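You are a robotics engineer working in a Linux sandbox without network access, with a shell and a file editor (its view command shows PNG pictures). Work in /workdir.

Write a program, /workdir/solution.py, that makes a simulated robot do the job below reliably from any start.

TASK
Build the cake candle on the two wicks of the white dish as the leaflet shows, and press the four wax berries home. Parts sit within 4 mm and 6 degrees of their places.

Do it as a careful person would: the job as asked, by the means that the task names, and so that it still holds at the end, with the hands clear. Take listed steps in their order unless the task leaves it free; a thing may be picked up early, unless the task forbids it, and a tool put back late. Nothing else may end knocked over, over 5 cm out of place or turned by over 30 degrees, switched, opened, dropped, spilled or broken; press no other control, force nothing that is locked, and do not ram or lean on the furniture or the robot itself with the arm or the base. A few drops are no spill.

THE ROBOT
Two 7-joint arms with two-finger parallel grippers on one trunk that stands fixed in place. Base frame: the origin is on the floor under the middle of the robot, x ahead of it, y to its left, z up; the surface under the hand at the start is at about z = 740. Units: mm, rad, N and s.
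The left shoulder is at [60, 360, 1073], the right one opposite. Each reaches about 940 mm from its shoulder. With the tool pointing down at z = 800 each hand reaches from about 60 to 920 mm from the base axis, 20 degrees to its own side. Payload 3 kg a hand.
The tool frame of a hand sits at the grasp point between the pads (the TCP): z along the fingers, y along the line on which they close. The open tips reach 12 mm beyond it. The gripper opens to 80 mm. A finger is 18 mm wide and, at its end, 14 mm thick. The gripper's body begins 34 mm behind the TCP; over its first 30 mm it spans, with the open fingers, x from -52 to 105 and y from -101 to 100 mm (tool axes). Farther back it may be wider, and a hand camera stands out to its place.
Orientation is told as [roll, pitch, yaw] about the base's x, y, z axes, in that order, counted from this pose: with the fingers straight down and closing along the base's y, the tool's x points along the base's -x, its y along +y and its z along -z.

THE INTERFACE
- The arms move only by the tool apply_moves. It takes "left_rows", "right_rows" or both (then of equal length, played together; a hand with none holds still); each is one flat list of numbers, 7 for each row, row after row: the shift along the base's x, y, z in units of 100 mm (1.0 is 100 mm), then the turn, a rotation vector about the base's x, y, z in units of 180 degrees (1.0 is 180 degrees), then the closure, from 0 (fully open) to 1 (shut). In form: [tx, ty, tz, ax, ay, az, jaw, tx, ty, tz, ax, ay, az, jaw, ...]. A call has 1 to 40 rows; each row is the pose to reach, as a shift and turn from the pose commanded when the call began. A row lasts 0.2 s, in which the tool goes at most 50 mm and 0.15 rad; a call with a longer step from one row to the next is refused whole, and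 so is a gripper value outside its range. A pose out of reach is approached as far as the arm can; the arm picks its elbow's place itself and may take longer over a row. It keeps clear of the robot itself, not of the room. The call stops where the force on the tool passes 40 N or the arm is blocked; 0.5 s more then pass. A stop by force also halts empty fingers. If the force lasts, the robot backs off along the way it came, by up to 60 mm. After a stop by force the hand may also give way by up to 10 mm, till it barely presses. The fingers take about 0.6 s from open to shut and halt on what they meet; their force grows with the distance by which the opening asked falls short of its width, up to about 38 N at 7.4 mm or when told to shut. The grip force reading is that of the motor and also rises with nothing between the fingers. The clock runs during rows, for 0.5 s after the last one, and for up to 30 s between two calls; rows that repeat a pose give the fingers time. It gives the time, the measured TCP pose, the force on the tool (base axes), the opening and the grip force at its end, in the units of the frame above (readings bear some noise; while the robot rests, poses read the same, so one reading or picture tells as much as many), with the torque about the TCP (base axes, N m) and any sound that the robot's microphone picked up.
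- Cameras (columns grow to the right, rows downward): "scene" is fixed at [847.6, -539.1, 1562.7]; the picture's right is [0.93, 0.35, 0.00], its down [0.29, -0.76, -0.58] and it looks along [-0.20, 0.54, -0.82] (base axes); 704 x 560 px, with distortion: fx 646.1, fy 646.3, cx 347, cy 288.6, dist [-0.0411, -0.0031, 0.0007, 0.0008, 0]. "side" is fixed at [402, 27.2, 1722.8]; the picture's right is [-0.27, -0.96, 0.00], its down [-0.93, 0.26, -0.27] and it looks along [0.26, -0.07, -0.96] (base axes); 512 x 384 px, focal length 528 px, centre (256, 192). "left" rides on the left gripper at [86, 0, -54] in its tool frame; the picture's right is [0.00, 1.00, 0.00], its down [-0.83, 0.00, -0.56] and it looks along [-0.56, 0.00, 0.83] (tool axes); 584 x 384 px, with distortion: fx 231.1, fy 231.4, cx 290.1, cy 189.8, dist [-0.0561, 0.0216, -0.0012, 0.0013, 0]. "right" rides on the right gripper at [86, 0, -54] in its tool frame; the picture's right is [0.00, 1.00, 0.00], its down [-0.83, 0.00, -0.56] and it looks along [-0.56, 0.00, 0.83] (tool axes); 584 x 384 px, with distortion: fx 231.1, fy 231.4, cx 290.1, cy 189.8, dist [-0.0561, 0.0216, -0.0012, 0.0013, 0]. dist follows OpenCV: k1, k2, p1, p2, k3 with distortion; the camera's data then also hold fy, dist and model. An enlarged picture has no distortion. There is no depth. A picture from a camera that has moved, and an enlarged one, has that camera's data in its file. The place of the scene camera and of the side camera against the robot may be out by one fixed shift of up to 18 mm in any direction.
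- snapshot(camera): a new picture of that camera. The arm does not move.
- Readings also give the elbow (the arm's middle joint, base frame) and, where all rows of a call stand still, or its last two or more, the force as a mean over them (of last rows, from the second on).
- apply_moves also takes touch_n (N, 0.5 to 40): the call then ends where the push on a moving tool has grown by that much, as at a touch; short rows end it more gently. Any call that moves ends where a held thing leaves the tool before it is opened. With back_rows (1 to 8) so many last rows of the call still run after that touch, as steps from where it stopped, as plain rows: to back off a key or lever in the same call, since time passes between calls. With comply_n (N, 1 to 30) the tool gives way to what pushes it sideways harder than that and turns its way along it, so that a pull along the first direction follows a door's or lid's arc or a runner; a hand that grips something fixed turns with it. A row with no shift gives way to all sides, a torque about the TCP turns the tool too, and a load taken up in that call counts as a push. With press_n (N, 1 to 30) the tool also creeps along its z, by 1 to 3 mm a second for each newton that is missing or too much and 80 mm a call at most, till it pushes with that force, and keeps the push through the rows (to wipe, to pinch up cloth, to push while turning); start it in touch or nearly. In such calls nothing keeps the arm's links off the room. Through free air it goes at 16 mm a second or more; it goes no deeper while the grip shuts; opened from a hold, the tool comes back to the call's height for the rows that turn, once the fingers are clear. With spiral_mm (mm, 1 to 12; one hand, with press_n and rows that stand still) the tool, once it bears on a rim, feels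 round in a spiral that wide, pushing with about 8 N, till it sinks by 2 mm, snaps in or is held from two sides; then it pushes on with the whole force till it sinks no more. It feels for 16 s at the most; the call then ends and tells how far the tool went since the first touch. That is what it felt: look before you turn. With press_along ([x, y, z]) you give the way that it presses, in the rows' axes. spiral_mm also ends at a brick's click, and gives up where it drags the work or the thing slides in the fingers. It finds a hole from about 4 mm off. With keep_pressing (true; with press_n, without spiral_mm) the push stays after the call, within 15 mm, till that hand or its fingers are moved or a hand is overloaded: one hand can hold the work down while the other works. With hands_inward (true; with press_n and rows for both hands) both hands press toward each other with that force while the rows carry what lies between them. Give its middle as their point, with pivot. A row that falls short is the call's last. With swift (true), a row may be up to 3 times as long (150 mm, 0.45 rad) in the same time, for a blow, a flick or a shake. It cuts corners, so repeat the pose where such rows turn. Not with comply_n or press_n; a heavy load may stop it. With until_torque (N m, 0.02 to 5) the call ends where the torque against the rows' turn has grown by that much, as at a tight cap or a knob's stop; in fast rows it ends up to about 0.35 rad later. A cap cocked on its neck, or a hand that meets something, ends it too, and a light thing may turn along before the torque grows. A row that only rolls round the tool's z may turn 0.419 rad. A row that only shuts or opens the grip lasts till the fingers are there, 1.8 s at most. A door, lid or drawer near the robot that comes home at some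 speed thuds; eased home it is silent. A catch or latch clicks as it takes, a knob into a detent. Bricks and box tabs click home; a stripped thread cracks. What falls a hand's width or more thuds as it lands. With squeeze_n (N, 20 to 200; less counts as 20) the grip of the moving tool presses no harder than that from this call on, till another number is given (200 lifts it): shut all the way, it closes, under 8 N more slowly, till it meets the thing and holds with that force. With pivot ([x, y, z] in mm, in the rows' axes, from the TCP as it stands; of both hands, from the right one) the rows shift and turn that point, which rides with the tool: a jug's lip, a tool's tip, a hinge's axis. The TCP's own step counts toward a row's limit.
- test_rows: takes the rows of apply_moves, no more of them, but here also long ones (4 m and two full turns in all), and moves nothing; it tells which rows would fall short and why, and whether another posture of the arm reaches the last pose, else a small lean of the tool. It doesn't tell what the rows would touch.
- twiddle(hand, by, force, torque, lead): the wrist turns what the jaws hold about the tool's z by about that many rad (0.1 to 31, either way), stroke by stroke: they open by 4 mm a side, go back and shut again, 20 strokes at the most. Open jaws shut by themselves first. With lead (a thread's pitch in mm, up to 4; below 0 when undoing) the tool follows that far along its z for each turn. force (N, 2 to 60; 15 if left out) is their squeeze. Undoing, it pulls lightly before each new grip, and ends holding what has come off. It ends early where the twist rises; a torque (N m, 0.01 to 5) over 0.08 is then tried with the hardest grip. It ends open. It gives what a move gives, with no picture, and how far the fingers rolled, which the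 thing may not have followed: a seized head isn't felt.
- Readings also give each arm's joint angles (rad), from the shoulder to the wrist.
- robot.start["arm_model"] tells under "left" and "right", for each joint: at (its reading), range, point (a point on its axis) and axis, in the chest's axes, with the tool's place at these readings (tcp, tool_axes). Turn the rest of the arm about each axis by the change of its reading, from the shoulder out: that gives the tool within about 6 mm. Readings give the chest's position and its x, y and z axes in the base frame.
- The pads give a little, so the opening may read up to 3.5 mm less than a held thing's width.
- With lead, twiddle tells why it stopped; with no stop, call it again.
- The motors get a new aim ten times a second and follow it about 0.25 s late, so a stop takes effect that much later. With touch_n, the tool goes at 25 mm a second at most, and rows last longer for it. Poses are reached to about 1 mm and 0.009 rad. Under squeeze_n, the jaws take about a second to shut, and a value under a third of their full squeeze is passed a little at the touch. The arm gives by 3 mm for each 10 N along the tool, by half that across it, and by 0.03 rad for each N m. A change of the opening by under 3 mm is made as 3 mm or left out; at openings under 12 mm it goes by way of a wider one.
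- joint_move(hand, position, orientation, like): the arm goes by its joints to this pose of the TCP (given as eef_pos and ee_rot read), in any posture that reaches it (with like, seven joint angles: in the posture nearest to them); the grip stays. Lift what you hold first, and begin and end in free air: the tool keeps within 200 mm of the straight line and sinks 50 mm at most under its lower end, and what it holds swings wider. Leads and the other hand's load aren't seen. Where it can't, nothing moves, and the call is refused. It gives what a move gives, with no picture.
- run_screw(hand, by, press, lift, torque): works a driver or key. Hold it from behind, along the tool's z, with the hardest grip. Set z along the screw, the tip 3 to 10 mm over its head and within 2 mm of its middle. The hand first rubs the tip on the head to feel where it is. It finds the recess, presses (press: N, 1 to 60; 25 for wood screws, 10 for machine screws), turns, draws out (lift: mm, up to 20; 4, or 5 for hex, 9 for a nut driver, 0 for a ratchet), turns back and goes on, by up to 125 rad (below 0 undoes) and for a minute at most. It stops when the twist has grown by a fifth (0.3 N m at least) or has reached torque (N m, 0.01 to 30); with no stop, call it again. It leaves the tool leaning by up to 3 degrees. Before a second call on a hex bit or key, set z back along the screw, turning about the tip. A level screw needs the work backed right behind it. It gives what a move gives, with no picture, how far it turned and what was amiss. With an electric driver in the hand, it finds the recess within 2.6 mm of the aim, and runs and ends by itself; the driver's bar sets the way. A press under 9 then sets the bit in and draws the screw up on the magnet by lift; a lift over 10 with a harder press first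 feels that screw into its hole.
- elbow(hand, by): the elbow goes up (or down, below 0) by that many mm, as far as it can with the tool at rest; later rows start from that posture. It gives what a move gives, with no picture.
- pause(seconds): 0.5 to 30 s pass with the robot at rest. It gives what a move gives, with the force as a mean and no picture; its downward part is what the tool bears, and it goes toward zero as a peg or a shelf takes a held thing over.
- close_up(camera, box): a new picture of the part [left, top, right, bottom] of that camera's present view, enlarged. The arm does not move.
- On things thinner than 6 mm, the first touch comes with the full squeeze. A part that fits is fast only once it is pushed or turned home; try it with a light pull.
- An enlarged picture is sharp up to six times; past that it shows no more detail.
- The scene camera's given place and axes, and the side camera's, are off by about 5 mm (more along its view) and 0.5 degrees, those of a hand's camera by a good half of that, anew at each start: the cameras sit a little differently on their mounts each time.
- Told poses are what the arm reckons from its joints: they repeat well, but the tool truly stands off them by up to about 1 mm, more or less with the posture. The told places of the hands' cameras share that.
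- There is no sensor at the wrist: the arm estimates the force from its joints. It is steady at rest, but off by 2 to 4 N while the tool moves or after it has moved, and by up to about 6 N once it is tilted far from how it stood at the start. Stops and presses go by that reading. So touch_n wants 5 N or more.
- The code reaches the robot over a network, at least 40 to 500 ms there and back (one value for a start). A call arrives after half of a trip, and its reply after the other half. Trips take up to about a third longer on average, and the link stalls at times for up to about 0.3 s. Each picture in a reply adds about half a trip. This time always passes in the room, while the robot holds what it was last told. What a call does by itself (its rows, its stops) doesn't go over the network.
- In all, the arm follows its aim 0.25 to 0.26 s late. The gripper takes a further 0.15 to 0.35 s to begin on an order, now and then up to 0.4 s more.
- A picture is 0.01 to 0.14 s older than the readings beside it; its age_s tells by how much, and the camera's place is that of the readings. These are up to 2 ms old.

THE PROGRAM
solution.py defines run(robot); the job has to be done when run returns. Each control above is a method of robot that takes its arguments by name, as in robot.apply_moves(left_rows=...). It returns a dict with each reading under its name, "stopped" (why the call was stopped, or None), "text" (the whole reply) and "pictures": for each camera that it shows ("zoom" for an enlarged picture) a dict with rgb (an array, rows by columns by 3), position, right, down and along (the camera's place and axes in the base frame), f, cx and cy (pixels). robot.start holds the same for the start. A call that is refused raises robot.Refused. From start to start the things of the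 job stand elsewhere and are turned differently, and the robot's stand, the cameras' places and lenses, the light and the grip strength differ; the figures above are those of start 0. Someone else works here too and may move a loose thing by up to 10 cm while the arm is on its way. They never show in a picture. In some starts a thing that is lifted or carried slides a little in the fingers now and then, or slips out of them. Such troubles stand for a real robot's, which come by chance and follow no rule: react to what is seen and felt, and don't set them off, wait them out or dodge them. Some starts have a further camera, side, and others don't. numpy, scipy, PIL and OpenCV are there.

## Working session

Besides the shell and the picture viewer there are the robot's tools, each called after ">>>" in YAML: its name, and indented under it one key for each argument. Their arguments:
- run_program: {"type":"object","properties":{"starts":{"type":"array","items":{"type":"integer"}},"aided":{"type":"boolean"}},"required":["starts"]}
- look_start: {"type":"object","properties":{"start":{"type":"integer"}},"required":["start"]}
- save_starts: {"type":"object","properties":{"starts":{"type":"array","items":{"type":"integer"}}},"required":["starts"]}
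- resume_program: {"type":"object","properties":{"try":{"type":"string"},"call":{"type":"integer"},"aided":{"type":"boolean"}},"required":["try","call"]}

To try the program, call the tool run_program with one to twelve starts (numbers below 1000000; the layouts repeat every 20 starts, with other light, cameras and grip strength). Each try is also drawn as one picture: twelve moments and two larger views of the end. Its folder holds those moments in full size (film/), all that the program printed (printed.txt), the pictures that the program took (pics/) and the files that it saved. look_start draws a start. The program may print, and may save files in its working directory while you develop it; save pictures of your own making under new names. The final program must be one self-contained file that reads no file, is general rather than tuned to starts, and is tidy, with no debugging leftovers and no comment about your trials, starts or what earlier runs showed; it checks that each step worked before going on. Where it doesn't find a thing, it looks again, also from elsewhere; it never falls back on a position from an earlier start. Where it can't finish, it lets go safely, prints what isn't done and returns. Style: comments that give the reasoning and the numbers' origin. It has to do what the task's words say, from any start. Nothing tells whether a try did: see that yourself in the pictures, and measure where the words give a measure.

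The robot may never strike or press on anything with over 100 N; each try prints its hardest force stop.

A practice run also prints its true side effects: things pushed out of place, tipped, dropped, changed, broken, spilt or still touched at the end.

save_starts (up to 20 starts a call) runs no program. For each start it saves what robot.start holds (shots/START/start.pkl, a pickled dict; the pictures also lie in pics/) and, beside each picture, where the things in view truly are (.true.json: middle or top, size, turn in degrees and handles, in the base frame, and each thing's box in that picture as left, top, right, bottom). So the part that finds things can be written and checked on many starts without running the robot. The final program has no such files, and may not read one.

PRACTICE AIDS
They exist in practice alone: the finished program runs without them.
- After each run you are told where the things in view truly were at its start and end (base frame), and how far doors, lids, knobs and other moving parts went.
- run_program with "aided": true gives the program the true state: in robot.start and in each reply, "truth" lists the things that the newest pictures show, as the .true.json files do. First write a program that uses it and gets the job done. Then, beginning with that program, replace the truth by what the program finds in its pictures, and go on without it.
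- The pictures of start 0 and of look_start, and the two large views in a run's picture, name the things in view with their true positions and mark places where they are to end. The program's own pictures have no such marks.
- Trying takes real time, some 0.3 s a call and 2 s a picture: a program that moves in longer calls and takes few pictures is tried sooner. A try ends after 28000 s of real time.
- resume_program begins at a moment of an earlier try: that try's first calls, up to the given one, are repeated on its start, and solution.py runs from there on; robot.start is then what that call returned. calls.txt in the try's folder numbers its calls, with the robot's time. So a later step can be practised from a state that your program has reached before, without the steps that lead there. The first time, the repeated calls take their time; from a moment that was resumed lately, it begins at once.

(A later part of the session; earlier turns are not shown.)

>>> run_program:
  starts: [431,432,433,434,435,436,437,438,439,440]

```text
start 431: the program ran to its end; ended at 1010 s after 620 calls; force stops 0; side effects: none; picture: runs/092_start431/film.png
truly, at the start (base frame, mm): wicked cake dish middle [602.0, -98.0, 787.0], turned -94.0 degrees; brown wax sponge middle [701.0, 109.0, 747.0], turned -123.0 degrees; wax cream layer middle [448.0, -189.0, 745.0], turned 1.0 degrees; pink wax sponge middle [476.0, -267.0, 747.0], turned 4.0 degrees; wax cream layer middle [474.0, 51.0, 745.0], turned 0.0 degrees; yellow wax sponge middle [473.0, 140.0, 747.0], turned 4.0 degrees; green wax icing middle [687.0, -290.0, 746.0], turned 121.0 degrees; wax strawberry middle [499.0, -106.0, 750.0], turned 88.0 degrees; wax blackberry middle [599.0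, 60.0, 749.0], turned 100.0 degrees; wax blackberry middle [743.0, -52.0, 749.0], turned 43.0 degrees; wax strawberry middle [498.0, -3.0, 750.0], turned 85.0 degrees; red tape gun middle [553.0, 276.0, 769.0], turned 0.0 degrees; unwicked tin middle [570.0, -458.0, 753.0], turned -90.0 degrees; unwicked tin middle [662.0, -458.0, 753.0], turned -90.0 degrees; unwicked tin middle [570.0, -550.0, 753.0], turned -90.0 degrees; brown carton right top flap middle [600.0, 455.0, 744.0], turned to -0.0 degrees (shut 90.0, open 0.0)
truly, at the end (base frame, mm): wicked cake dish middle [602.0, -98.0, 787.0], turned -94.0 degrees; brown wax sponge middle [602.0, -99.0, 756.0], turned 86.0 degrees; wax cream layer middle [603.0, -97.0, 768.0], turned -93.0 degrees; pink wax sponge middle [602.0, -98.0, 780.0], turned -93.0 degrees; wax cream layer middle [603.0, -99.0, 792.0], turned 86.0 degrees; yellow wax sponge middle [602.0, -99.0, 804.0], turned 86.0 degrees; green wax icing middle [603.0, -98.0, 816.0], turned 86.0 degrees; wax strawberry middle [600.0, -146.0, 829.0], turned -139.0 degrees; wax blackberry middle [604.0, -85.0, 827.0], turned 91.0 degrees; wax blackberry middle [602.0, -111.0, 827.0], turned 101.0 degrees; wax strawberry middle [606.0, -50.0, 829.0], turned 60.0 degrees; brown carton back bottom flap middle [436.0, 485.0, 750.0], turned to 0.0 degrees (shut 90.0, open 0.0); brown carton back wall middle [520.0, 485.0, 750.0], turned to 178.0 degrees (shut 90.0, open 0.0); brown carton right bottom flap middle [440.0, 455.0, 744.0], turned to -0.0 degrees (shut 90.0, open 0.0); brown carton left bottom flap middle [440.0, 645.0, 748.0], turned to 0.0 degrees (shut 90.0, open 0.0); unwicked tin middle [570.0, -550.0, 753.0], turned -90.0 degrees
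truly, parts that move: brown carton right top flap turns from 90 (shut) to 0 (open) degrees: -0 at the start, -0 to -0 on the way, -0 at the end; brown carton back bottom flap turns from 90 (shut) to 0 (open) degrees: 0 at the start, 0 to 0 on the way, 0 at the end; brown carton back wall turns from 90 (shut) to 0 (open) degrees: 178 at the start, 178 to 178 on the way, 178 at the end; brown carton right bottom flap turns from 90 (shut) to 0 (open) degrees: -0 at the start, -0 to -0 on the way, -0 at the end; brown carton left bottom flap turns from 90 (shut) to 0 (open) degrees: 0 at the start, 0 to 0 on the way, 0 at the end; brown carton right wall turns from 90 (shut) to 0 (open) degrees: 2 at the start, 2 to 2 on the way, 2 at the end; brown carton back top flap turns from 90 (shut) to 0 (open) degrees: 0 at the start, 0 to 0 on the way, 0 at the end
The cake candle is built and its berries are home.

start 432: the program ran to its end; ended at 1017 s after 741 calls; force stops 0; side effects: none; picture: runs/092_start432/film.png
truly, at the start (base frame, mm): wicked cake dish middle [699.0, 55.0, 787.0], turned -81.0 degrees; brown wax sponge middle [750.0, 212.0, 747.0], turned -1.0 degrees; wax cream layer middle [536.0, -63.0, 745.0], turned -40.0 degrees; pink wax sponge middle [470.0, -211.0, 747.0], turned -137.0 degrees; wax cream layer middle [531.0, 118.0, 745.0], turned 1.0 degrees; yellow wax sponge middle [547.0, 234.0, 747.0], turned 1.0 degrees; green wax icing middle [830.0, -136.0, 746.0], turned 46.0 degrees; wax strawberry middle [872.0, 192.0, 750.0], turned -3.0 degrees; wax blackberry middle [729.0, 278.0, 749.0], turned 7.0 degrees; wax blackberry middle [579.0, 45.0, 749.0], turned -5.0 degrees; wax strawberry middle [853.0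, 69.0, 750.0], turned 9.0 degrees; red tape gun middle [654.0, 375.0, 769.0], turned 0.0 degrees; unwicked tin middle [670.0, -358.0, 753.0], turned -90.0 degrees; unwicked tin middle [762.0, -358.0, 753.0], turned -90.0 degrees; berry block middle [790.0, 35.0, 748.0], turned -90.0 degrees; unwicked tin middle [670.0, -450.0, 753.0], turned -90.0 degrees
truly, at the end (base frame, mm): wicked cake dish middle [699.0, 55.0, 787.0], turned -81.0 degrees; brown wax sponge middle [698.0, 55.0, 756.0], turned -81.0 degrees; wax cream layer middle [699.0, 55.0, 792.0], turned 99.0 degrees; pink wax sponge middle [699.0, 56.0, 780.0], turned -81.0 degrees; wax cream layer middle [699.0, 56.0, 768.0], turned 98.0 degrees; yellow wax sponge middle [700.0, 54.0, 804.0], turned -81.0 degrees; green wax icing middle [699.0, 55.0, 816.0], turned 97.0 degrees; wax strawberry middle [693.0, 103.0, 829.0], turned 21.0 degrees; wax blackberry middle [697.0, 68.0, 827.0], turned 143.0 degrees; wax blackberry middle [701.0, 42.0, 827.0], turned -94.0 degrees; wax strawberry middle [705.0, 8.0, 829.0], turned -110.0 degrees; brown carton back bottom flap middle [536.0, 585.0, 750.0], turned to 0.0 degrees (shut 90.0, open 0.0); brown carton back wall middle [620.0, 585.0, 750.0], turned to 178.0 degrees (shut 90.0, open 0.0); brown carton right wall middle [620.0, 555.0, 744.0], turned to 2.0 degrees (shut 90.0, open 0.0); unwicked tin middle [670.0, -450.0, 753.0], turned -90.0 degrees; brown carton back top flap middle [704.0, 585.0, 750.0], turned to 0.0 degrees (shut 90.0, open 0.0)
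truly, parts that move: brown carton back bottom flap turns from 90 (shut) to 0 (open) degrees: 0 at the start, 0 to 0 on the way, 0 at the end; brown carton right bottom flap turns from 90 (shut) to 0 (open) degrees: -0 at the start, -0 to -0 on the way, -0 at the end; brown carton back wall turns from 90 (shut) to 0 (open) degrees: 178 at the start, 178 to 178 on the way, 178 at the end; brown carton right wall turns from 90 (shut) to 0 (open) degrees: 2 at the start, 2 to 2 on the way, 2 at the end; brown carton front bottom flap turns from 90 (shut) to 0 (open) degrees: 0 at the start, 0 to 0 on the way, 0 at the end; brown carton right top flap turns from 90 (shut) to 0 (open) degrees: -0 at the start, -0 to -0 on the way, -0 at the end; brown carton back top flap turns from 90 (shut) to 0 (open) degrees: 0 at the start, 0 to 0 on the way, 0 at the end
Starting afresh: the blackberry slipped out of the left hand.
The cake candle is built and its berries are home.

start 433: the program ran to its end; ended at 1028 s after 616 calls; force stops 0; side effects: none; picture: runs/092_start433/film.png
truly, at the start (base frame, mm): wicked cake dish middle [595.0, 47.0, 787.0], turned -90.0 degrees; brown wax sponge middle [679.0, 202.0, 747.0], turned -8.0 degrees; wax cream layer middle [438.0, -96.0, 745.0], turned 0.0 degrees; pink wax sponge middle [559.0, -213.0, 747.0], turned -47.0 degrees; wax cream layer middle [428.0, 61.0, 745.0], turned 28.0 degrees; yellow wax sponge middle [502.0, 221.0, 747.0], turned -92.0 degrees; green wax icing middle [693.0, -128.0, 746.0], turned 49.0 degrees; wax strawberry middle [552.0, -95.0, 750.0], turned -88.0 degrees; wax blackberry middle [388.0, -28.0, 749.0], turned -73.0 degrees; wax blackberry middle [493.0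, -27.0, 749.0], turned 76.0 degrees; wax strawberry middle [727.0, 277.0, 750.0], turned 29.0 degrees; red tape gun middle [554.0, 375.0, 769.0], turned 0.0 degrees; unwicked tin middle [570.0, -358.0, 753.0], turned -90.0 degrees; unwicked tin middle [662.0, -358.0, 753.0], turned -90.0 degrees; wick bar middle [767.0, -338.0, 745.0], turned 0.0 degrees; unwicked tin middle [570.0, -450.0, 753.0], turned -90.0 degrees
truly, at the end (base frame, mm): wicked cake dish middle [595.0, 47.0, 787.0], turned -90.0 degrees; brown wax sponge middle [594.0, 46.0, 756.0], turned 90.0 degrees; wax cream layer middle [595.0, 46.0, 792.0], turned -89.0 degrees; pink wax sponge middle [594.0, 46.0, 780.0], turned 90.0 degrees; wax cream layer middle [594.0, 47.0, 768.0], turned 90.0 degrees; yellow wax sponge middle [595.0, 46.0, 804.0], turned -90.0 degrees; green wax icing middle [595.0, 47.0, 816.0], turned 92.0 degrees; wax strawberry middle [596.0, -1.0, 829.0], turned 45.0 degrees; wax blackberry middle [594.0, 60.0, 827.0], turned -75.0 degrees; wax blackberry middle [595.0, 34.0, 827.0], turned 106.0 degrees; wax strawberry middle [593.0, 95.0, 829.0], turned 69.0 degrees; brown carton back bottom flap middle [436.0, 585.0, 750.0], turned to 0.0 degrees (shut 90.0, open 0.0); brown carton back wall middle [520.0, 585.0, 750.0], turned to 178.0 degrees (shut 90.0, open 0.0); unwicked tin middle [570.0, -450.0, 753.0], turned -90.0 degrees; brown carton back top flap middle [604.0, 585.0, 750.0], turned to 0.0 degrees (shut 90.0, open 0.0); red tape gun middle [554.0, 375.0, 769.0], turned 0.0 degrees
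truly, parts that move: brown carton back bottom flap turns from 90 (shut) to 0 (open) degrees: 0 at the start, 0 to 0 on the way, 0 at the end; brown carton right bottom flap turns from 90 (shut) to 0 (open) degrees: -0 at the start, -0 to -0 on the way, -0 at the end; brown carton back wall turns from 90 (shut) to 0 (open) degrees: 178 at the start, 178 to 178 on the way, 178 at the end; brown carton right wall turns from 90 (shut) to 0 (open) degrees: 2 at the start, 2 to 2 on the way, 2 at the end; brown carton right top flap turns from 90 (shut) to 0 (open) degrees: -0 at the start, -0 to -0 on the way, -0 at the end; brown carton back top flap turns from 90 (shut) to 0 (open) degrees: 0 at the start, 0 to 0 on the way, 0 at the end
Starting afresh: the left hand fell short by 1 mm and 0.01 rad (stopped in row 20 (left hand): the held thing left the tool; the commanded pose is now the measured one).
The cake candle is built and its berries are home.

start 434: the program ran to its end; ended at 1206 s after 698 calls; force stops 0; side effects: none; picture: runs/092_start434/film.png
truly, at the start (base frame, mm): wicked cake dish middle [635.0, 35.0, 787.0], turned -90.0 degrees; brown wax sponge middle [693.0, 226.0, 747.0], turned 153.0 degrees; wax cream layer middle [762.0, -189.0, 745.0], turned -136.0 degrees; pink wax sponge middle [566.0, -127.0, 747.0], turned 101.0 degrees; wax cream layer middle [537.0, 162.0, 745.0], turned -1.0 degrees; yellow wax sponge middle [530.0, 253.0, 747.0], turned -15.0 degrees; green wax icing middle [498.0, 18.0, 746.0], turned 162.0 degrees; wax strawberry middle [548.0, 94.0, 750.0], turned -143.0 degrees; wax blackberry middle [742.0, -89.0, 749.0], turned -29.0 degrees; wax blackberry middle [833.0, -99.0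, 749.0], turned -127.0 degrees; wax strawberry middle [790.0, 44.0, 750.0], turned 7.0 degrees; red tape gun middle [604.0, 375.0, 769.0], turned 0.0 degrees; unwicked tin middle [620.0, -358.0, 753.0], turned -90.0 degrees; unwicked tin middle [712.0, -358.0, 753.0], turned -90.0 degrees; unwicked tin middle [620.0, -450.0, 753.0], turned -90.0 degrees; berry block middle [740.0, 35.0, 748.0], turned -90.0 degrees
truly, at the end (base frame, mm): wicked cake dish middle [635.0, 35.0, 787.0], turned -90.0 degrees; brown wax sponge middle [635.0, 35.0, 756.0], turned 90.0 degrees; wax cream layer middle [636.0, 35.0, 792.0], turned -90.0 degrees; pink wax sponge middle [636.0, 35.0, 780.0], turned 90.0 degrees; wax cream layer middle [636.0, 34.0, 768.0], turned 89.0 degrees; yellow wax sponge middle [636.0, 34.0, 804.0], turned -90.0 degrees; green wax icing middle [636.0, 35.0, 816.0], turned -91.0 degrees; wax strawberry middle [635.0, -13.0, 829.0], turned -135.0 degrees; wax blackberry middle [636.0, 22.0, 827.0], turned -92.0 degrees; wax blackberry middle [636.0, 48.0, 827.0], turned 106.0 degrees; wax strawberry middle [637.0, 83.0, 829.0], turned 106.0 degrees; brown carton back bottom flap middle [486.0, 585.0, 750.0], turned to 0.0 degrees (shut 90.0, open 0.0); unwicked tin middle [620.0, -450.0, 753.0], turned -90.0 degrees; red tape gun middle [604.0, 375.0, 769.0], turned 0.0 degrees; unwicked tin middle [620.0, -358.0, 753.0], turned -90.0 degrees; unwicked tin middle [712.0, -450.0, 753.0], turned -90.0 degrees
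truly, parts that move: brown carton back bottom flap turns from 90 (shut) to 0 (open) degrees: 0 at the start, 0 to 0 on the way, 0 at the end; brown carton right bottom flap turns from 90 (shut) to 0 (open) degrees: -0 at the start, -0 to -0 on the way, -0 at the end; brown carton back wall turns from 90 (shut) to 0 (open) degrees: 178 at the start, 178 to 178 on the way, 178 at the end; brown carton right wall turns from 90 (shut) to 0 (open) degrees: 2 at the start, 2 to 2 on the way, 2 at the end; brown carton right top flap turns from 90 (shut) to 0 (open) degrees: -0 at the start, -0 to -0 on the way, -0 at the end; brown carton back top flap turns from 90 (shut) to 0 (open) degrees: 0 at the start, 0 to 0 on the way, 0 at the end
The cake candle is built and its berries are home.

start 435: the program ran to its end; ended at 1007 s after 671 calls; force stops 0; side effects: none; picture: runs/092_start435/film.png
truly, at the start (base frame, mm): wicked cake dish middle [560.0, -33.0, 787.0], turned 121.0 degrees; brown wax sponge middle [608.0, 121.0, 747.0], turned 2.0 degrees; wax cream layer middle [464.0, -174.0, 745.0], turned 1.0 degrees; pink wax sponge middle [461.0, -261.0, 747.0], turned 0.0 degrees; wax cream layer middle [411.0, 0.0, 745.0], turned -74.0 degrees; yellow wax sponge middle [450.0, 130.0, 747.0], turned 16.0 degrees; green wax icing middle [593.0, -234.0, 746.0], turned -83.0 degrees; wax strawberry middle [421.0, -117.0, 750.0], turned -50.0 degrees; wax blackberry middle [696.0, -254.0, 749.0], turned -14.0 degrees; wax blackberry middle [675.0, -196.0, 749.0], turned 71.0 degrees; wax strawberry middle [720.0, 146.0, 750.0], turned 40.0 degrees; red tape gun middle [554.0, 275.0, 769.0], turned 0.0 degrees; berry block middle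 [690.0, -65.0, 748.0], turned -90.0 degrees; cake candle leaflet middle [880.0, -20.0, 873.0], turned -85.0 degrees; unwicked tin middle [570.0, -458.0, 753.0], turned -90.0 degrees; brown carton right top flap middle [600.0, 455.0, 744.0], turned to -0.0 degrees (shut 90.0, open 0.0)
truly, at the end (base frame, mm): wicked cake dish middle [560.0, -33.0, 787.0], turned 121.0 degrees; brown wax sponge middle [559.0, -32.0, 756.0], turned -59.0 degrees; wax cream layer middle [560.0, -33.0, 792.0], turned -59.0 degrees; pink wax sponge middle [560.0, -33.0, 780.0], turned -59.0 degrees; wax cream layer middle [560.0, -33.0, 768.0], turned -59.0 degrees; yellow wax sponge middle [560.0, -33.0, 804.0], turned 121.0 degrees; green wax icing middle [560.0, -32.0, 816.0], turned -59.0 degrees; wax strawberry middle [585.0, -74.0, 829.0], turned 74.0 degrees; wax blackberry middle [553.0, -21.0, 827.0], turned -74.0 degrees; wax blackberry middle [566.0, -44.0, 827.0], turned -60.0 degrees; wax strawberry middle [535.0, 9.0, 829.0], turned -87.0 degrees; brown carton back bottom flap middle [436.0, 485.0, 750.0], turned to 0.0 degrees (shut 90.0, open 0.0); brown carton back wall middle [520.0, 485.0, 750.0], turned to 178.0 degrees (shut 90.0, open 0.0); brown carton right bottom flap middle [440.0, 455.0, 744.0], turned to -0.0 degrees (shut 90.0, open 0.0); brown carton left bottom flap middle [440.0, 645.0, 748.0], turned to 0.0 degrees (shut 90.0, open 0.0); unwicked tin middle [570.0, -550.0, 753.0], turned -90.0 degrees
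truly, parts that move: brown carton right top flap turns from 90 (shut) to 0 (open) degrees: -0 at the start, -0 to -0 on the way, -0 at the end; brown carton back bottom flap turns from 90 (shut) to 0 (open) degrees: 0 at the start, 0 to 0 on the way, 0 at the end; brown carton back wall turns from 90 (shut) to 0 (open) degrees: 178 at the start, 178 to 178 on the way, 178 at the end; brown carton right bottom flap turns from 90 (shut) to 0 (open) degrees: -0 at the start, -0 to -0 on the way, -0 at the end; brown carton left bottom flap turns from 90 (shut) to 0 (open) degrees: 0 at the start, 0 to 0 on the way, 0 at the end; brown carton right wall turns from 90 (shut) to 0 (open) degrees: 2 at the start, 2 to 2 on the way, 2 at the end; brown carton back top flap turns from 90 (shut) to 0 (open) degrees: 0 at the start, 0 to 0 on the way, 0 at the end
Starting afresh: the brown is not where it was.
Starting afresh: the right hand fell short by 1 mm and 0.00 rad (stopped in row 3 (right hand): the held thing left the tool; the commanded pose is now the measured one).
The cake candle is built and its berries are home.

start 436: the program ran to its end; ended at 1301 s after 707 calls; force stops 0; side effects: none; picture: runs/092_start436/film.png
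truly, at the start (base frame, mm): wicked cake dish middle [459.0, 60.0, 787.0], turned 175.0 degrees; brown wax sponge middle [611.0, 215.0, 747.0], turned -168.0 degrees; wax cream layer middle [501.0, -65.0, 745.0], turned -16.0 degrees; pink wax sponge middle [434.0, -171.0, 747.0], turned 177.0 degrees; wax cream layer middle [431.0, 157.0, 745.0], turned -4.0 degrees; yellow wax sponge middle [440.0, 261.0, 747.0], turned 4.0 degrees; green wax icing middle [638.0, -155.0, 746.0], turned 172.0 degrees; wax strawberry middle [584.0, 91.0, 750.0], turned 47.0 degrees; wax blackberry middle [766.0, -39.0, 749.0], turned -86.0 degrees; wax blackberry middle [534.0, -99.0, 759.0], turned 102.0 degrees; wax strawberry middle [627.0, -72.0, 750.0], turned 84.0 degrees; unwicked tin middle [570.0, -358.0, 753.0], turned -90.0 degrees; unwicked tin middle [662.0, -358.0, 753.0], turned -90.0 degrees; unwicked tin middle [570.0, -450.0, 753.0], turned -90.0 degrees; red tape gun middle [554.0, 375.0, 769.0], turned 0.0 degrees; berry block middle [690.0, 35.0, 748.0], turned -90.0 degrees
truly, at the end (base frame, mm): wicked cake dish middle [459.0, 60.0, 787.0], turned 175.0 degrees; brown wax sponge middle [459.0, 60.0, 756.0], turned 176.0 degrees; wax cream layer middle [459.0, 59.0, 768.0], turned -5.0 degrees; pink wax sponge middle [460.0, 60.0, 780.0], turned 175.0 degrees; wax cream layer middle [459.0, 60.0, 792.0], turned -5.0 degrees; yellow wax sponge middle [460.0, 60.0, 804.0], turned 175.0 degrees; green wax icing middle [459.0, 59.0, 816.0], turned 175.0 degrees; wax strawberry middle [507.0, 55.0, 829.0], turned -49.0 degrees; wax blackberry middle [446.0, 60.0, 827.0], turned 11.0 degrees; wax blackberry middle [472.0, 58.0, 827.0], turned -19.0 degrees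; wax strawberry middle [411.0, 63.0, 829.0], turned -19.0 degrees; brown carton back bottom flap middle [436.0, 585.0, 750.0], turned to 0.0 degrees (shut 90.0, open 0.0); brown carton back wall middle [520.0, 585.0, 750.0], turned to 178.0 degrees (shut 90.0, open 0.0); unwicked tin middle [570.0, -450.0, 753.0], turned -90.0 degrees; brown carton back top flap middle [604.0, 585.0, 750.0], turned to 0.0 degrees (shut 90.0, open 0.0); red tape gun middle [554.0, 375.0, 769.0], turned 0.0 degrees
truly, parts that move: brown carton back bottom flap turns from 90 (shut) to 0 (open) degrees: 0 at the start, 0 to 0 on the way, 0 at the end; brown carton right bottom flap turns from 90 (shut) to 0 (open) degrees: -0 at the start, -0 to -0 on the way, -0 at the end; brown carton back wall turns from 90 (shut) to 0 (open) degrees: 178 at the start, 178 to 178 on the way, 178 at the end; brown carton right wall turns from 90 (shut) to 0 (open) degrees: 2 at the start, 2 to 2 on the way, 2 at the end; brown carton right top flap turns from 90 (shut) to 0 (open) degrees: -0 at the start, -0 to -0 on the way, -0 at the end; brown carton back top flap turns from 90 (shut) to 0 (open) degrees: 0 at the start, 0 to 0 on the way, 0 at the end; brown carton left wall turns from 90 (shut) to 0 (open) degrees: 2 at the start, 2 to 2 on the way, 2 at the end
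Starting afresh: the cream does not sit in the hand as it did.
The cake candle is built and its berries are home.

start 437: the program ran to its end; ended at 876 s after 650 calls; force stops 0; side effects: none; picture: runs/092_start437/film.png
truly, at the start (base frame, mm): wicked cake dish middle [599.0, 91.0, 787.0], turned -96.0 degrees; brown wax sponge middle [720.0, 277.0, 747.0], turned 62.0 degrees; wax cream layer middle [459.0, -43.0, 745.0], turned 1.0 degrees; pink wax sponge middle [433.0, -156.0, 747.0], turned 66.0 degrees; wax cream layer middle [436.0, 157.0, 745.0], turned 92.0 degrees; yellow wax sponge middle [483.0, 294.0, 747.0], turned 146.0 degrees; green wax icing middle [736.0, -110.0, 746.0], turned 154.0 degrees; wax strawberry middle [606.0, -56.0, 750.0], turned -162.0 degrees; wax blackberry middle [587.0, 261.0, 749.0], turned -147.0 degrees; wax blackberry middle [772.0, 15.0, 749.0], turned 75.0 degrees; wax strawberry middle [499.0, 82.0, 750.0], turned -140.0 degrees; red tape gun middle [554.0, 425.0, 769.0], turned 0.0 degrees; unwicked tin middle [570.0, -308.0, 753.0], turned -90.0 degrees; brown carton right wall middle [520.0, 605.0, 744.0], turned to 2.0 degrees (shut 90.0, open 0.0); brown carton right top flap middle [600.0, 605.0, 744.0], turned to -0.0 degrees (shut 90.0, open 0.0); brown carton right bottom flap middle [440.0, 605.0, 744.0], turned to -0.0 degrees (shut 90.0, open 0.0)
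truly, at the end (base frame, mm): wicked cake dish middle [599.0, 92.0, 787.0], turned -95.0 degrees; brown wax sponge middle [600.0, 92.0, 756.0], turned -95.0 degrees; wax cream layer middle [600.0, 91.0, 792.0], turned -95.0 degrees; pink wax sponge middle [600.0, 92.0, 780.0], turned 84.0 degrees; wax cream layer middle [599.0, 92.0, 768.0], turned 86.0 degrees; yellow wax sponge middle [600.0, 92.0, 804.0], turned 85.0 degrees; green wax icing middle [599.0, 90.0, 816.0], turned 84.0 degrees; wax strawberry middle [604.0, 138.0, 829.0], turned -139.0 degrees; wax blackberry middle [598.0, 78.0, 827.0], turned 83.0 degrees; wax blackberry middle [600.0, 103.0, 827.0], turned 69.0 degrees; wax strawberry middle [595.0, 43.0, 829.0], turned -126.0 degrees; brown carton back bottom flap middle [436.0, 635.0, 750.0], turned to 0.0 degrees (shut 90.0, open 0.0); brown carton back wall middle [520.0, 635.0, 750.0], turned to 178.0 degrees (shut 90.0, open 0.0); red tape gun middle [554.0, 425.0, 769.0], turned 0.0 degrees; unwicked tin middle [570.0, -400.0, 753.0], turned -90.0 degrees; brown carton front bottom flap middle [436.0, 765.0, 742.0], turned to 0.0 degrees (shut 90.0, open 0.0)
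truly, parts that move: brown carton right wall turns from 90 (shut) to 0 (open) degrees: 2 at the start, 2 to 2 on the way, 2 at the end; brown carton right top flap turns from 90 (shut) to 0 (open) degrees: -0 at the start, -0 to -0 on the way, -0 at the end; brown carton right bottom flap turns from 90 (shut) to 0 (open) degrees: -0 at the start, -0 to -0 on the way, -0 at the end; brown carton back bottom flap turns from 90 (shut) to 0 (open) degrees: 0 at the start, 0 to 0 on the way, 0 at the end; brown carton back wall turns from 90 (shut) to 0 (open) degrees: 178 at the start, 178 to 178 on the way, 178 at the end; brown carton front bottom flap turns from 90 (shut) to 0 (open) degrees: 0 at the start, 0 to 0 on the way, 0 at the end; brown carton back top flap turns from 90 (shut) to 0 (open) degrees: 0 at the start, 0 to 0 on the way, 0 at the end
Starting afresh: the left hand fell short by 0 mm and 0.01 rad (stopped in row 4 (left hand): the held thing left the tool; the commanded pose is now the measured one).
The cake candle is built and its berries are home.

start 438: the program ran to its end; ended at 1323 s after 904 calls; force stops 0; side effects: none; picture: runs/092_start438/film.png
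truly, at the start (base frame, mm): wicked cake dish middle [589.0, 57.0, 787.0], turned -92.0 degrees; brown wax sponge middle [693.0, 204.0, 747.0], turned 80.0 degrees; wax cream layer middle [466.0, -96.0, 745.0], turned -7.0 degrees; pink wax sponge middle [461.0, -207.0, 747.0], turned -104.0 degrees; wax cream layer middle [498.0, 203.0, 745.0], turned -5.0 degrees; yellow wax sponge middle [423.0, 82.0, 747.0], turned 106.0 degrees; green wax icing middle [694.0, -161.0, 746.0], turned -57.0 degrees; wax strawberry middle [394.0, -80.0, 750.0], turned -176.0 degrees; wax blackberry middle [583.0, -78.0, 749.0], turned 159.0 degrees; wax blackberry middle [492.0, 115.0, 749.0], turned 106.0 degrees; wax strawberry middle [768.0, -22.0, 750.0], turned 20.0 degrees; red tape gun middle [554.0, 375.0, 769.0], turned 0.0 degrees; unwicked tin middle [570.0, -358.0, 753.0], turned -90.0 degrees; berry block middle [690.0, 35.0, 748.0], turned -90.0 degrees; unwicked tin middle [570.0, -450.0, 753.0], turned -90.0 degrees; unwicked tin middle [662.0, -358.0, 753.0], turned -90.0 degrees
truly, at the end (base frame, mm): wicked cake dish middle [589.0, 57.0, 787.0], turned -92.0 degrees; brown wax sponge middle [589.0, 57.0, 756.0], turned 88.0 degrees; wax cream layer middle [590.0, 58.0, 792.0], turned -92.0 degrees; pink wax sponge middle [590.0, 57.0, 780.0], turned -92.0 degrees; wax cream layer middle [590.0, 57.0, 768.0], turned 88.0 degrees; yellow wax sponge middle [590.0, 57.0, 804.0], turned 88.0 degrees; green wax icing middle [589.0, 57.0, 816.0], turned -92.0 degrees; wax strawberry middle [591.0, 105.0, 829.0], turned 103.0 degrees; wax blackberry middle [590.0, 70.0, 827.0], turned -109.0 degrees; wax blackberry middle [589.0, 44.0, 827.0], turned -78.0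 degrees; wax strawberry middle [588.0, 9.0, 829.0], turned -108.0 degrees; brown carton back bottom flap middle [436.0, 585.0, 750.0], turned to 0.0 degrees (shut 90.0, open 0.0); brown carton back wall middle [520.0, 585.0, 750.0], turned to 178.0 degrees (shut 90.0, open 0.0); unwicked tin middle [570.0, -450.0, 753.0], turned -90.0 degrees; brown carton back top flap middle [604.0, 585.0, 750.0], turned to 0.0 degrees (shut 90.0, open 0.0); red tape gun middle [554.0, 375.0, 769.0], turned 0.0 degrees
truly, parts that move: brown carton back bottom flap turns from 90 (shut) to 0 (open) degrees: 0 at the start, 0 to 0 on the way, 0 at the end; brown carton right bottom flap turns from 90 (shut) to 0 (open) degrees: -0 at the start, -0 to -0 on the way, -0 at the end; brown carton back wall turns from 90 (shut) to 0 (open) degrees: 178 at the start, 178 to 178 on the way, 178 at the end; brown carton right wall turns from 90 (shut) to 0 (open) degrees: 2 at the start, 2 to 2 on the way, 2 at the end; brown carton right top flap turns from 90 (shut) to 0 (open) degrees: -0 at the start, -0 to -0 on the way, -0 at the end; brown carton back top flap turns from 90 (shut) to 0 (open) degrees: 0 at the start, 0 to 0 on the way, 0 at the end
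Starting afresh: the left hand fell short by 112 mm and 0.93 rad (stopped in row 6 (left hand): the held thing left the tool; the commanded pose is now the measured one).
Starting afresh: the left hand fell short by 1 mm and 0.00 rad (stopped in row 3 (left hand): the held thing left the tool; the commanded pose is now the measured one).
Starting afresh: the left hand fell short by 2 mm and 0.00 rad (stopped in row 18 (left hand): the held thing left the tool; the commanded pose is now the measured one).
The cake candle is built and its berries are home.

start 439: the program ran to its end; ended at 890 s after 617 calls; force stops 0; side effects: none; picture: runs/092_start439/film.png
truly, at the start (base frame, mm): wicked cake dish middle [646.0, 8.0, 787.0], turned -100.0 degrees; brown wax sponge middle [674.0, 182.0, 747.0], turned -40.0 degrees; wax cream layer middle [499.0, -162.0, 745.0], turned 1.0 degrees; pink wax sponge middle [558.0, -236.0, 747.0], turned -175.0 degrees; wax cream layer middle [497.0, -6.0, 745.0], turned -134.0 degrees; yellow wax sponge middle [530.0, 171.0, 747.0], turned 19.0 degrees; green wax icing middle [692.0, -193.0, 746.0], turned -113.0 degrees; wax strawberry middle [793.0, 108.0, 750.0], turned 90.0 degrees; wax blackberry middle [458.0, 87.0, 749.0], turned 72.0 degrees; wax blackberry middle [473.0, -99.0, 749.0], turned -99.0 degrees; wax strawberry middle [411.0, 149.0, 750.0], turned 158.0 degrees; unwicked tin middle [620.0, -408.0, 753.0], turned -90.0 degrees; red tape gun middle [603.0, 326.0, 769.0], turned 0.0 degrees; unwicked tin middle [712.0, -408.0, 753.0], turned -90.0 degrees; unwicked tin middle [620.0, -500.0, 753.0], turned -90.0 degrees; unwicked tin middle [712.0, -500.0, 753.0], turned -90.0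 degrees
truly, at the end (base frame, mm): wicked cake dish middle [647.0, 7.0, 787.0], turned -100.0 degrees; brown wax sponge middle [647.0, 7.0, 756.0], turned -99.0 degrees; wax cream layer middle [647.0, 8.0, 792.0], turned -99.0 degrees; pink wax sponge middle [647.0, 7.0, 780.0], turned 80.0 degrees; wax cream layer middle [647.0, 8.0, 768.0], turned -100.0 degrees; yellow wax sponge middle [647.0, 7.0, 804.0], turned 80.0 degrees; green wax icing middle [646.0, 7.0, 816.0], turned -100.0 degrees; wax strawberry middle [638.0, -41.0, 829.0], turned -116.0 degrees; wax blackberry middle [648.0, 19.0, 827.0], turned 79.0 degrees; wax blackberry middle [644.0, -6.0, 827.0], turned -100.0 degrees; wax strawberry middle [654.0, 54.0, 829.0], turned -129.0 degrees; brown carton back bottom flap middle [486.0, 535.0, 750.0], turned to 0.0 degrees (shut 90.0, open 0.0); brown carton right bottom flap middle [490.0, 505.0, 744.0], turned to -0.0 degrees (shut 90.0, open 0.0); brown carton back wall middle [570.0, 535.0, 750.0], turned to 178.0 degrees (shut 90.0, open 0.0); brown carton right wall middle [570.0, 505.0, 744.0], turned to 2.0 degrees (shut 90.0, open 0.0); brown carton front bottom flap middle [486.0, 665.0, 742.0], turned to 0.0 degrees (shut 90.0, open 0.0)
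truly, parts that move: brown carton back bottom flap turns from 90 (shut) to 0 (open) degrees: 0 at the start, 0 to 0 on the way, 0 at the end; brown carton right bottom flap turns from 90 (shut) to 0 (open) degrees: -0 at the start, -0 to -0 on the way, -0 at the end; brown carton back wall turns from 90 (shut) to 0 (open) degrees: 178 at the start, 178 to 178 on the way, 178 at the end; brown carton right wall turns from 90 (shut) to 0 (open) degrees: 2 at the start, 2 to 2 on the way, 2 at the end; brown carton front bottom flap turns from 90 (shut) to 0 (open) degrees: 0 at the start, 0 to 0 on the way, 0 at the end; brown carton right top flap turns from 90 (shut) to 0 (open) degrees: -0 at the start, -0 to -0 on the way, -0 at the end
The cake candle is built and its berries are home.

start 440: the program ran to its end; ended at 1134 s after 736 calls; force stops 0; side effects: none; picture: runs/092_start440/film.png
truly, at the start (base frame, mm): wicked cake dish middle [635.0, -15.0, 787.0], turned -90.0 degrees; brown wax sponge middle [675.0, 143.0, 747.0], turned -164.0 degrees; wax cream layer middle [677.0, -152.0, 745.0], turned -174.0 degrees; pink wax sponge middle [466.0, -215.0, 747.0], turned -151.0 degrees; wax cream layer middle [454.0, -44.0, 745.0], turned -114.0 degrees; yellow wax sponge middle [527.0, 162.0, 747.0], turned 119.0 degrees; green wax icing middle [681.0, -266.0, 746.0], turned 72.0 degrees; wax strawberry middle [831.0, 9.0, 750.0], turned 8.0 degrees; wax blackberry middle [775.0, 61.0, 749.0], turned -116.0 degrees; wax blackberry middle [770.0, -211.0, 749.0], turned 177.0 degrees; wax strawberry middle [838.0, -196.0, 750.0], turned -179.0 degrees; red tape gun middle [603.0, 326.0, 769.0], turned 0.0 degrees;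 unwicked tin middle [620.0, -408.0, 753.0], turned -90.0 degrees; berry block middle [740.0, -15.0, 748.0], turned -90.0 degrees; unwicked tin middle [712.0, -408.0, 753.0], turned -90.0 degrees; unwicked tin middle [620.0, -500.0, 753.0], turned -90.0 degrees
truly, at the end (base frame, mm): wicked cake dish middle [635.0, -14.0, 787.0], turned -90.0 degrees; brown wax sponge middle [634.0, -14.0, 756.0], turned 90.0 degrees; wax cream layer middle [634.0, -14.0, 768.0], turned -90.0 degrees; pink wax sponge middle [635.0, -14.0, 780.0], turned 90.0 degrees; wax cream layer middle [636.0, -14.0, 792.0], turned -89.0 degrees; yellow wax sponge middle [635.0, -13.0, 804.0], turned 90.0 degrees; green wax icing middle [636.0, -14.0, 816.0], turned 90.0 degrees; wax strawberry middle [636.0, -62.0, 829.0], turned -165.0 degrees; wax blackberry middle [636.0, -27.0, 827.0], turned 15.0 degrees; wax blackberry middle [636.0, -1.0, 827.0], turned -91.0 degrees; wax strawberry middle [636.0, 34.0, 829.0], turned 61.0 degrees; brown carton back bottom flap middle [486.0, 535.0, 750.0], turned to 0.0 degrees (shut 90.0, open 0.0); brown carton right bottom flap middle [490.0, 505.0, 744.0], turned to -0.0 degrees (shut 90.0, open 0.0); brown carton back wall middle [570.0, 535.0, 750.0], turned to 178.0 degrees (shut 90.0, open 0.0); brown carton right wall middle [570.0, 505.0, 744.0], turned to 2.0 degrees (shut 90.0, open 0.0); brown carton left bottom flap middle [490.0, 695.0, 748.0], turned to 0.0 degrees (shut 90.0, open 0.0)
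truly, parts that move: brown carton back bottom flap turns from 90 (shut) to 0 (open) degrees: 0 at the start, 0 to 0 on the way, 0 at the end; brown carton right bottom flap turns from 90 (shut) to 0 (open) degrees: -0 at the start, -0 to -0 on the way, -0 at the end; brown carton back wall turns from 90 (shut) to 0 (open) degrees: 178 at the start, 178 to 178 on the way, 178 at the end; brown carton right wall turns from 90 (shut) to 0 (open) degrees: 2 at the start, 2 to 2 on the way, 2 at the end; brown carton left bottom flap turns from 90 (shut) to 0 (open) degrees: 0 at the start, 0 to 0 on the way, 0 at the end; brown carton right top flap turns from 90 (shut) to 0 (open) degrees: -0 at the start, -0 to -0 on the way, -0 at the end
Starting afresh: the blackberry is not where it was.
The cake candle is built and its berries are home.
```

View /workdir/runs/092_start436/film.png

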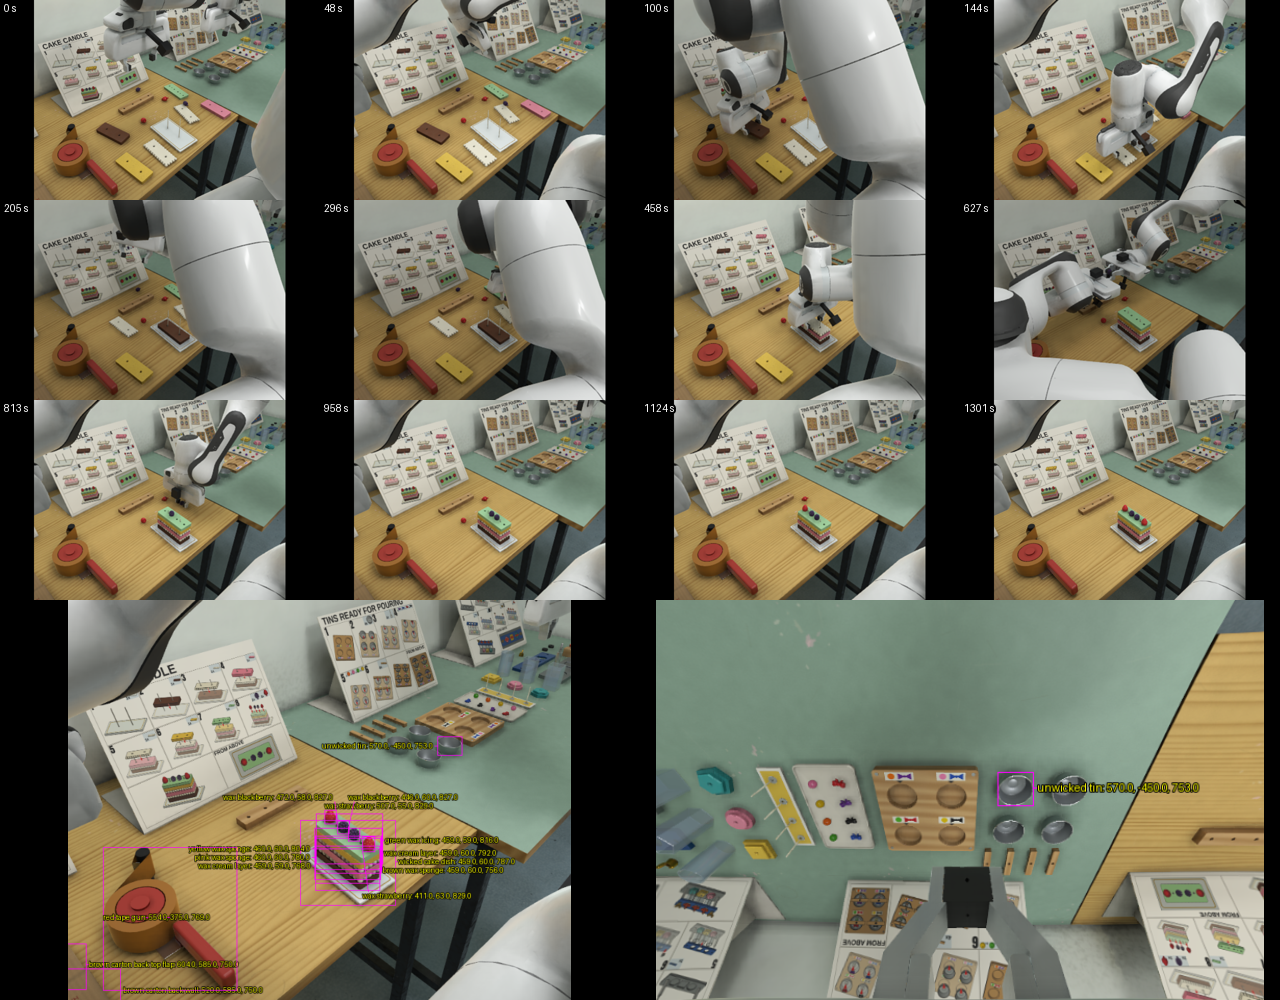

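View /workdir/runs/092_start438/film.png

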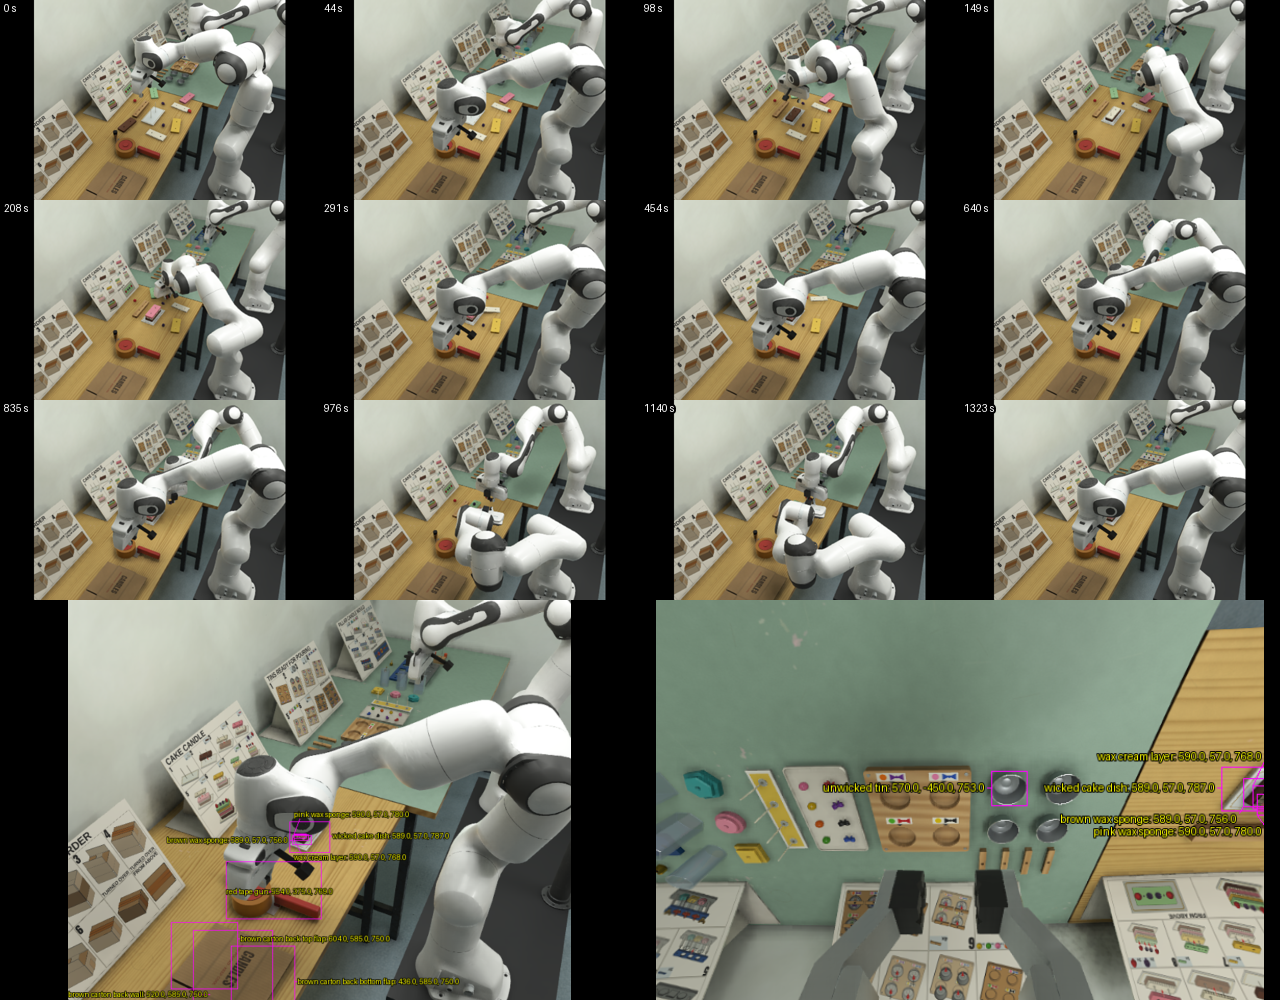

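```bash
cd /workdir && cmp solution.py tmp/final_v3.py && cmp solution.py runs/092_start440/solution.py && echo "final in place"; ls runs/092_start436/pics | grep png | head -50 | tr '\n' ' '
```

```text
final in place
000_left.png 000_right.png 000_scene.png 000_side.png 008_left.png 010_left.png 013_left.png 015_left.png 018_left.png 022_right.png 024_right.png 027_right.png 029_right.png 033_right.png 041_left.png 052_left.png 068_left.png 078_right.png 089_right.png 112_left.png 114_left.png 117_left.png 119_left.png 121_left.png 125_right.png 127_right.png 130_right.png 132_right.png 134_right.png 145_zoom.png 147_zoom.png 182_right.png 194_right.png 201_right.png 211_left.png 222_left.png 232_left.png 237_left.png 247_left.png 260_left.png 269_right.png 283_right.png 288_right.png 297_right.png 304_right.png 314_right.png 322_right.png 329_zoom.png 331_zoom.png 348_zoom.png 
```

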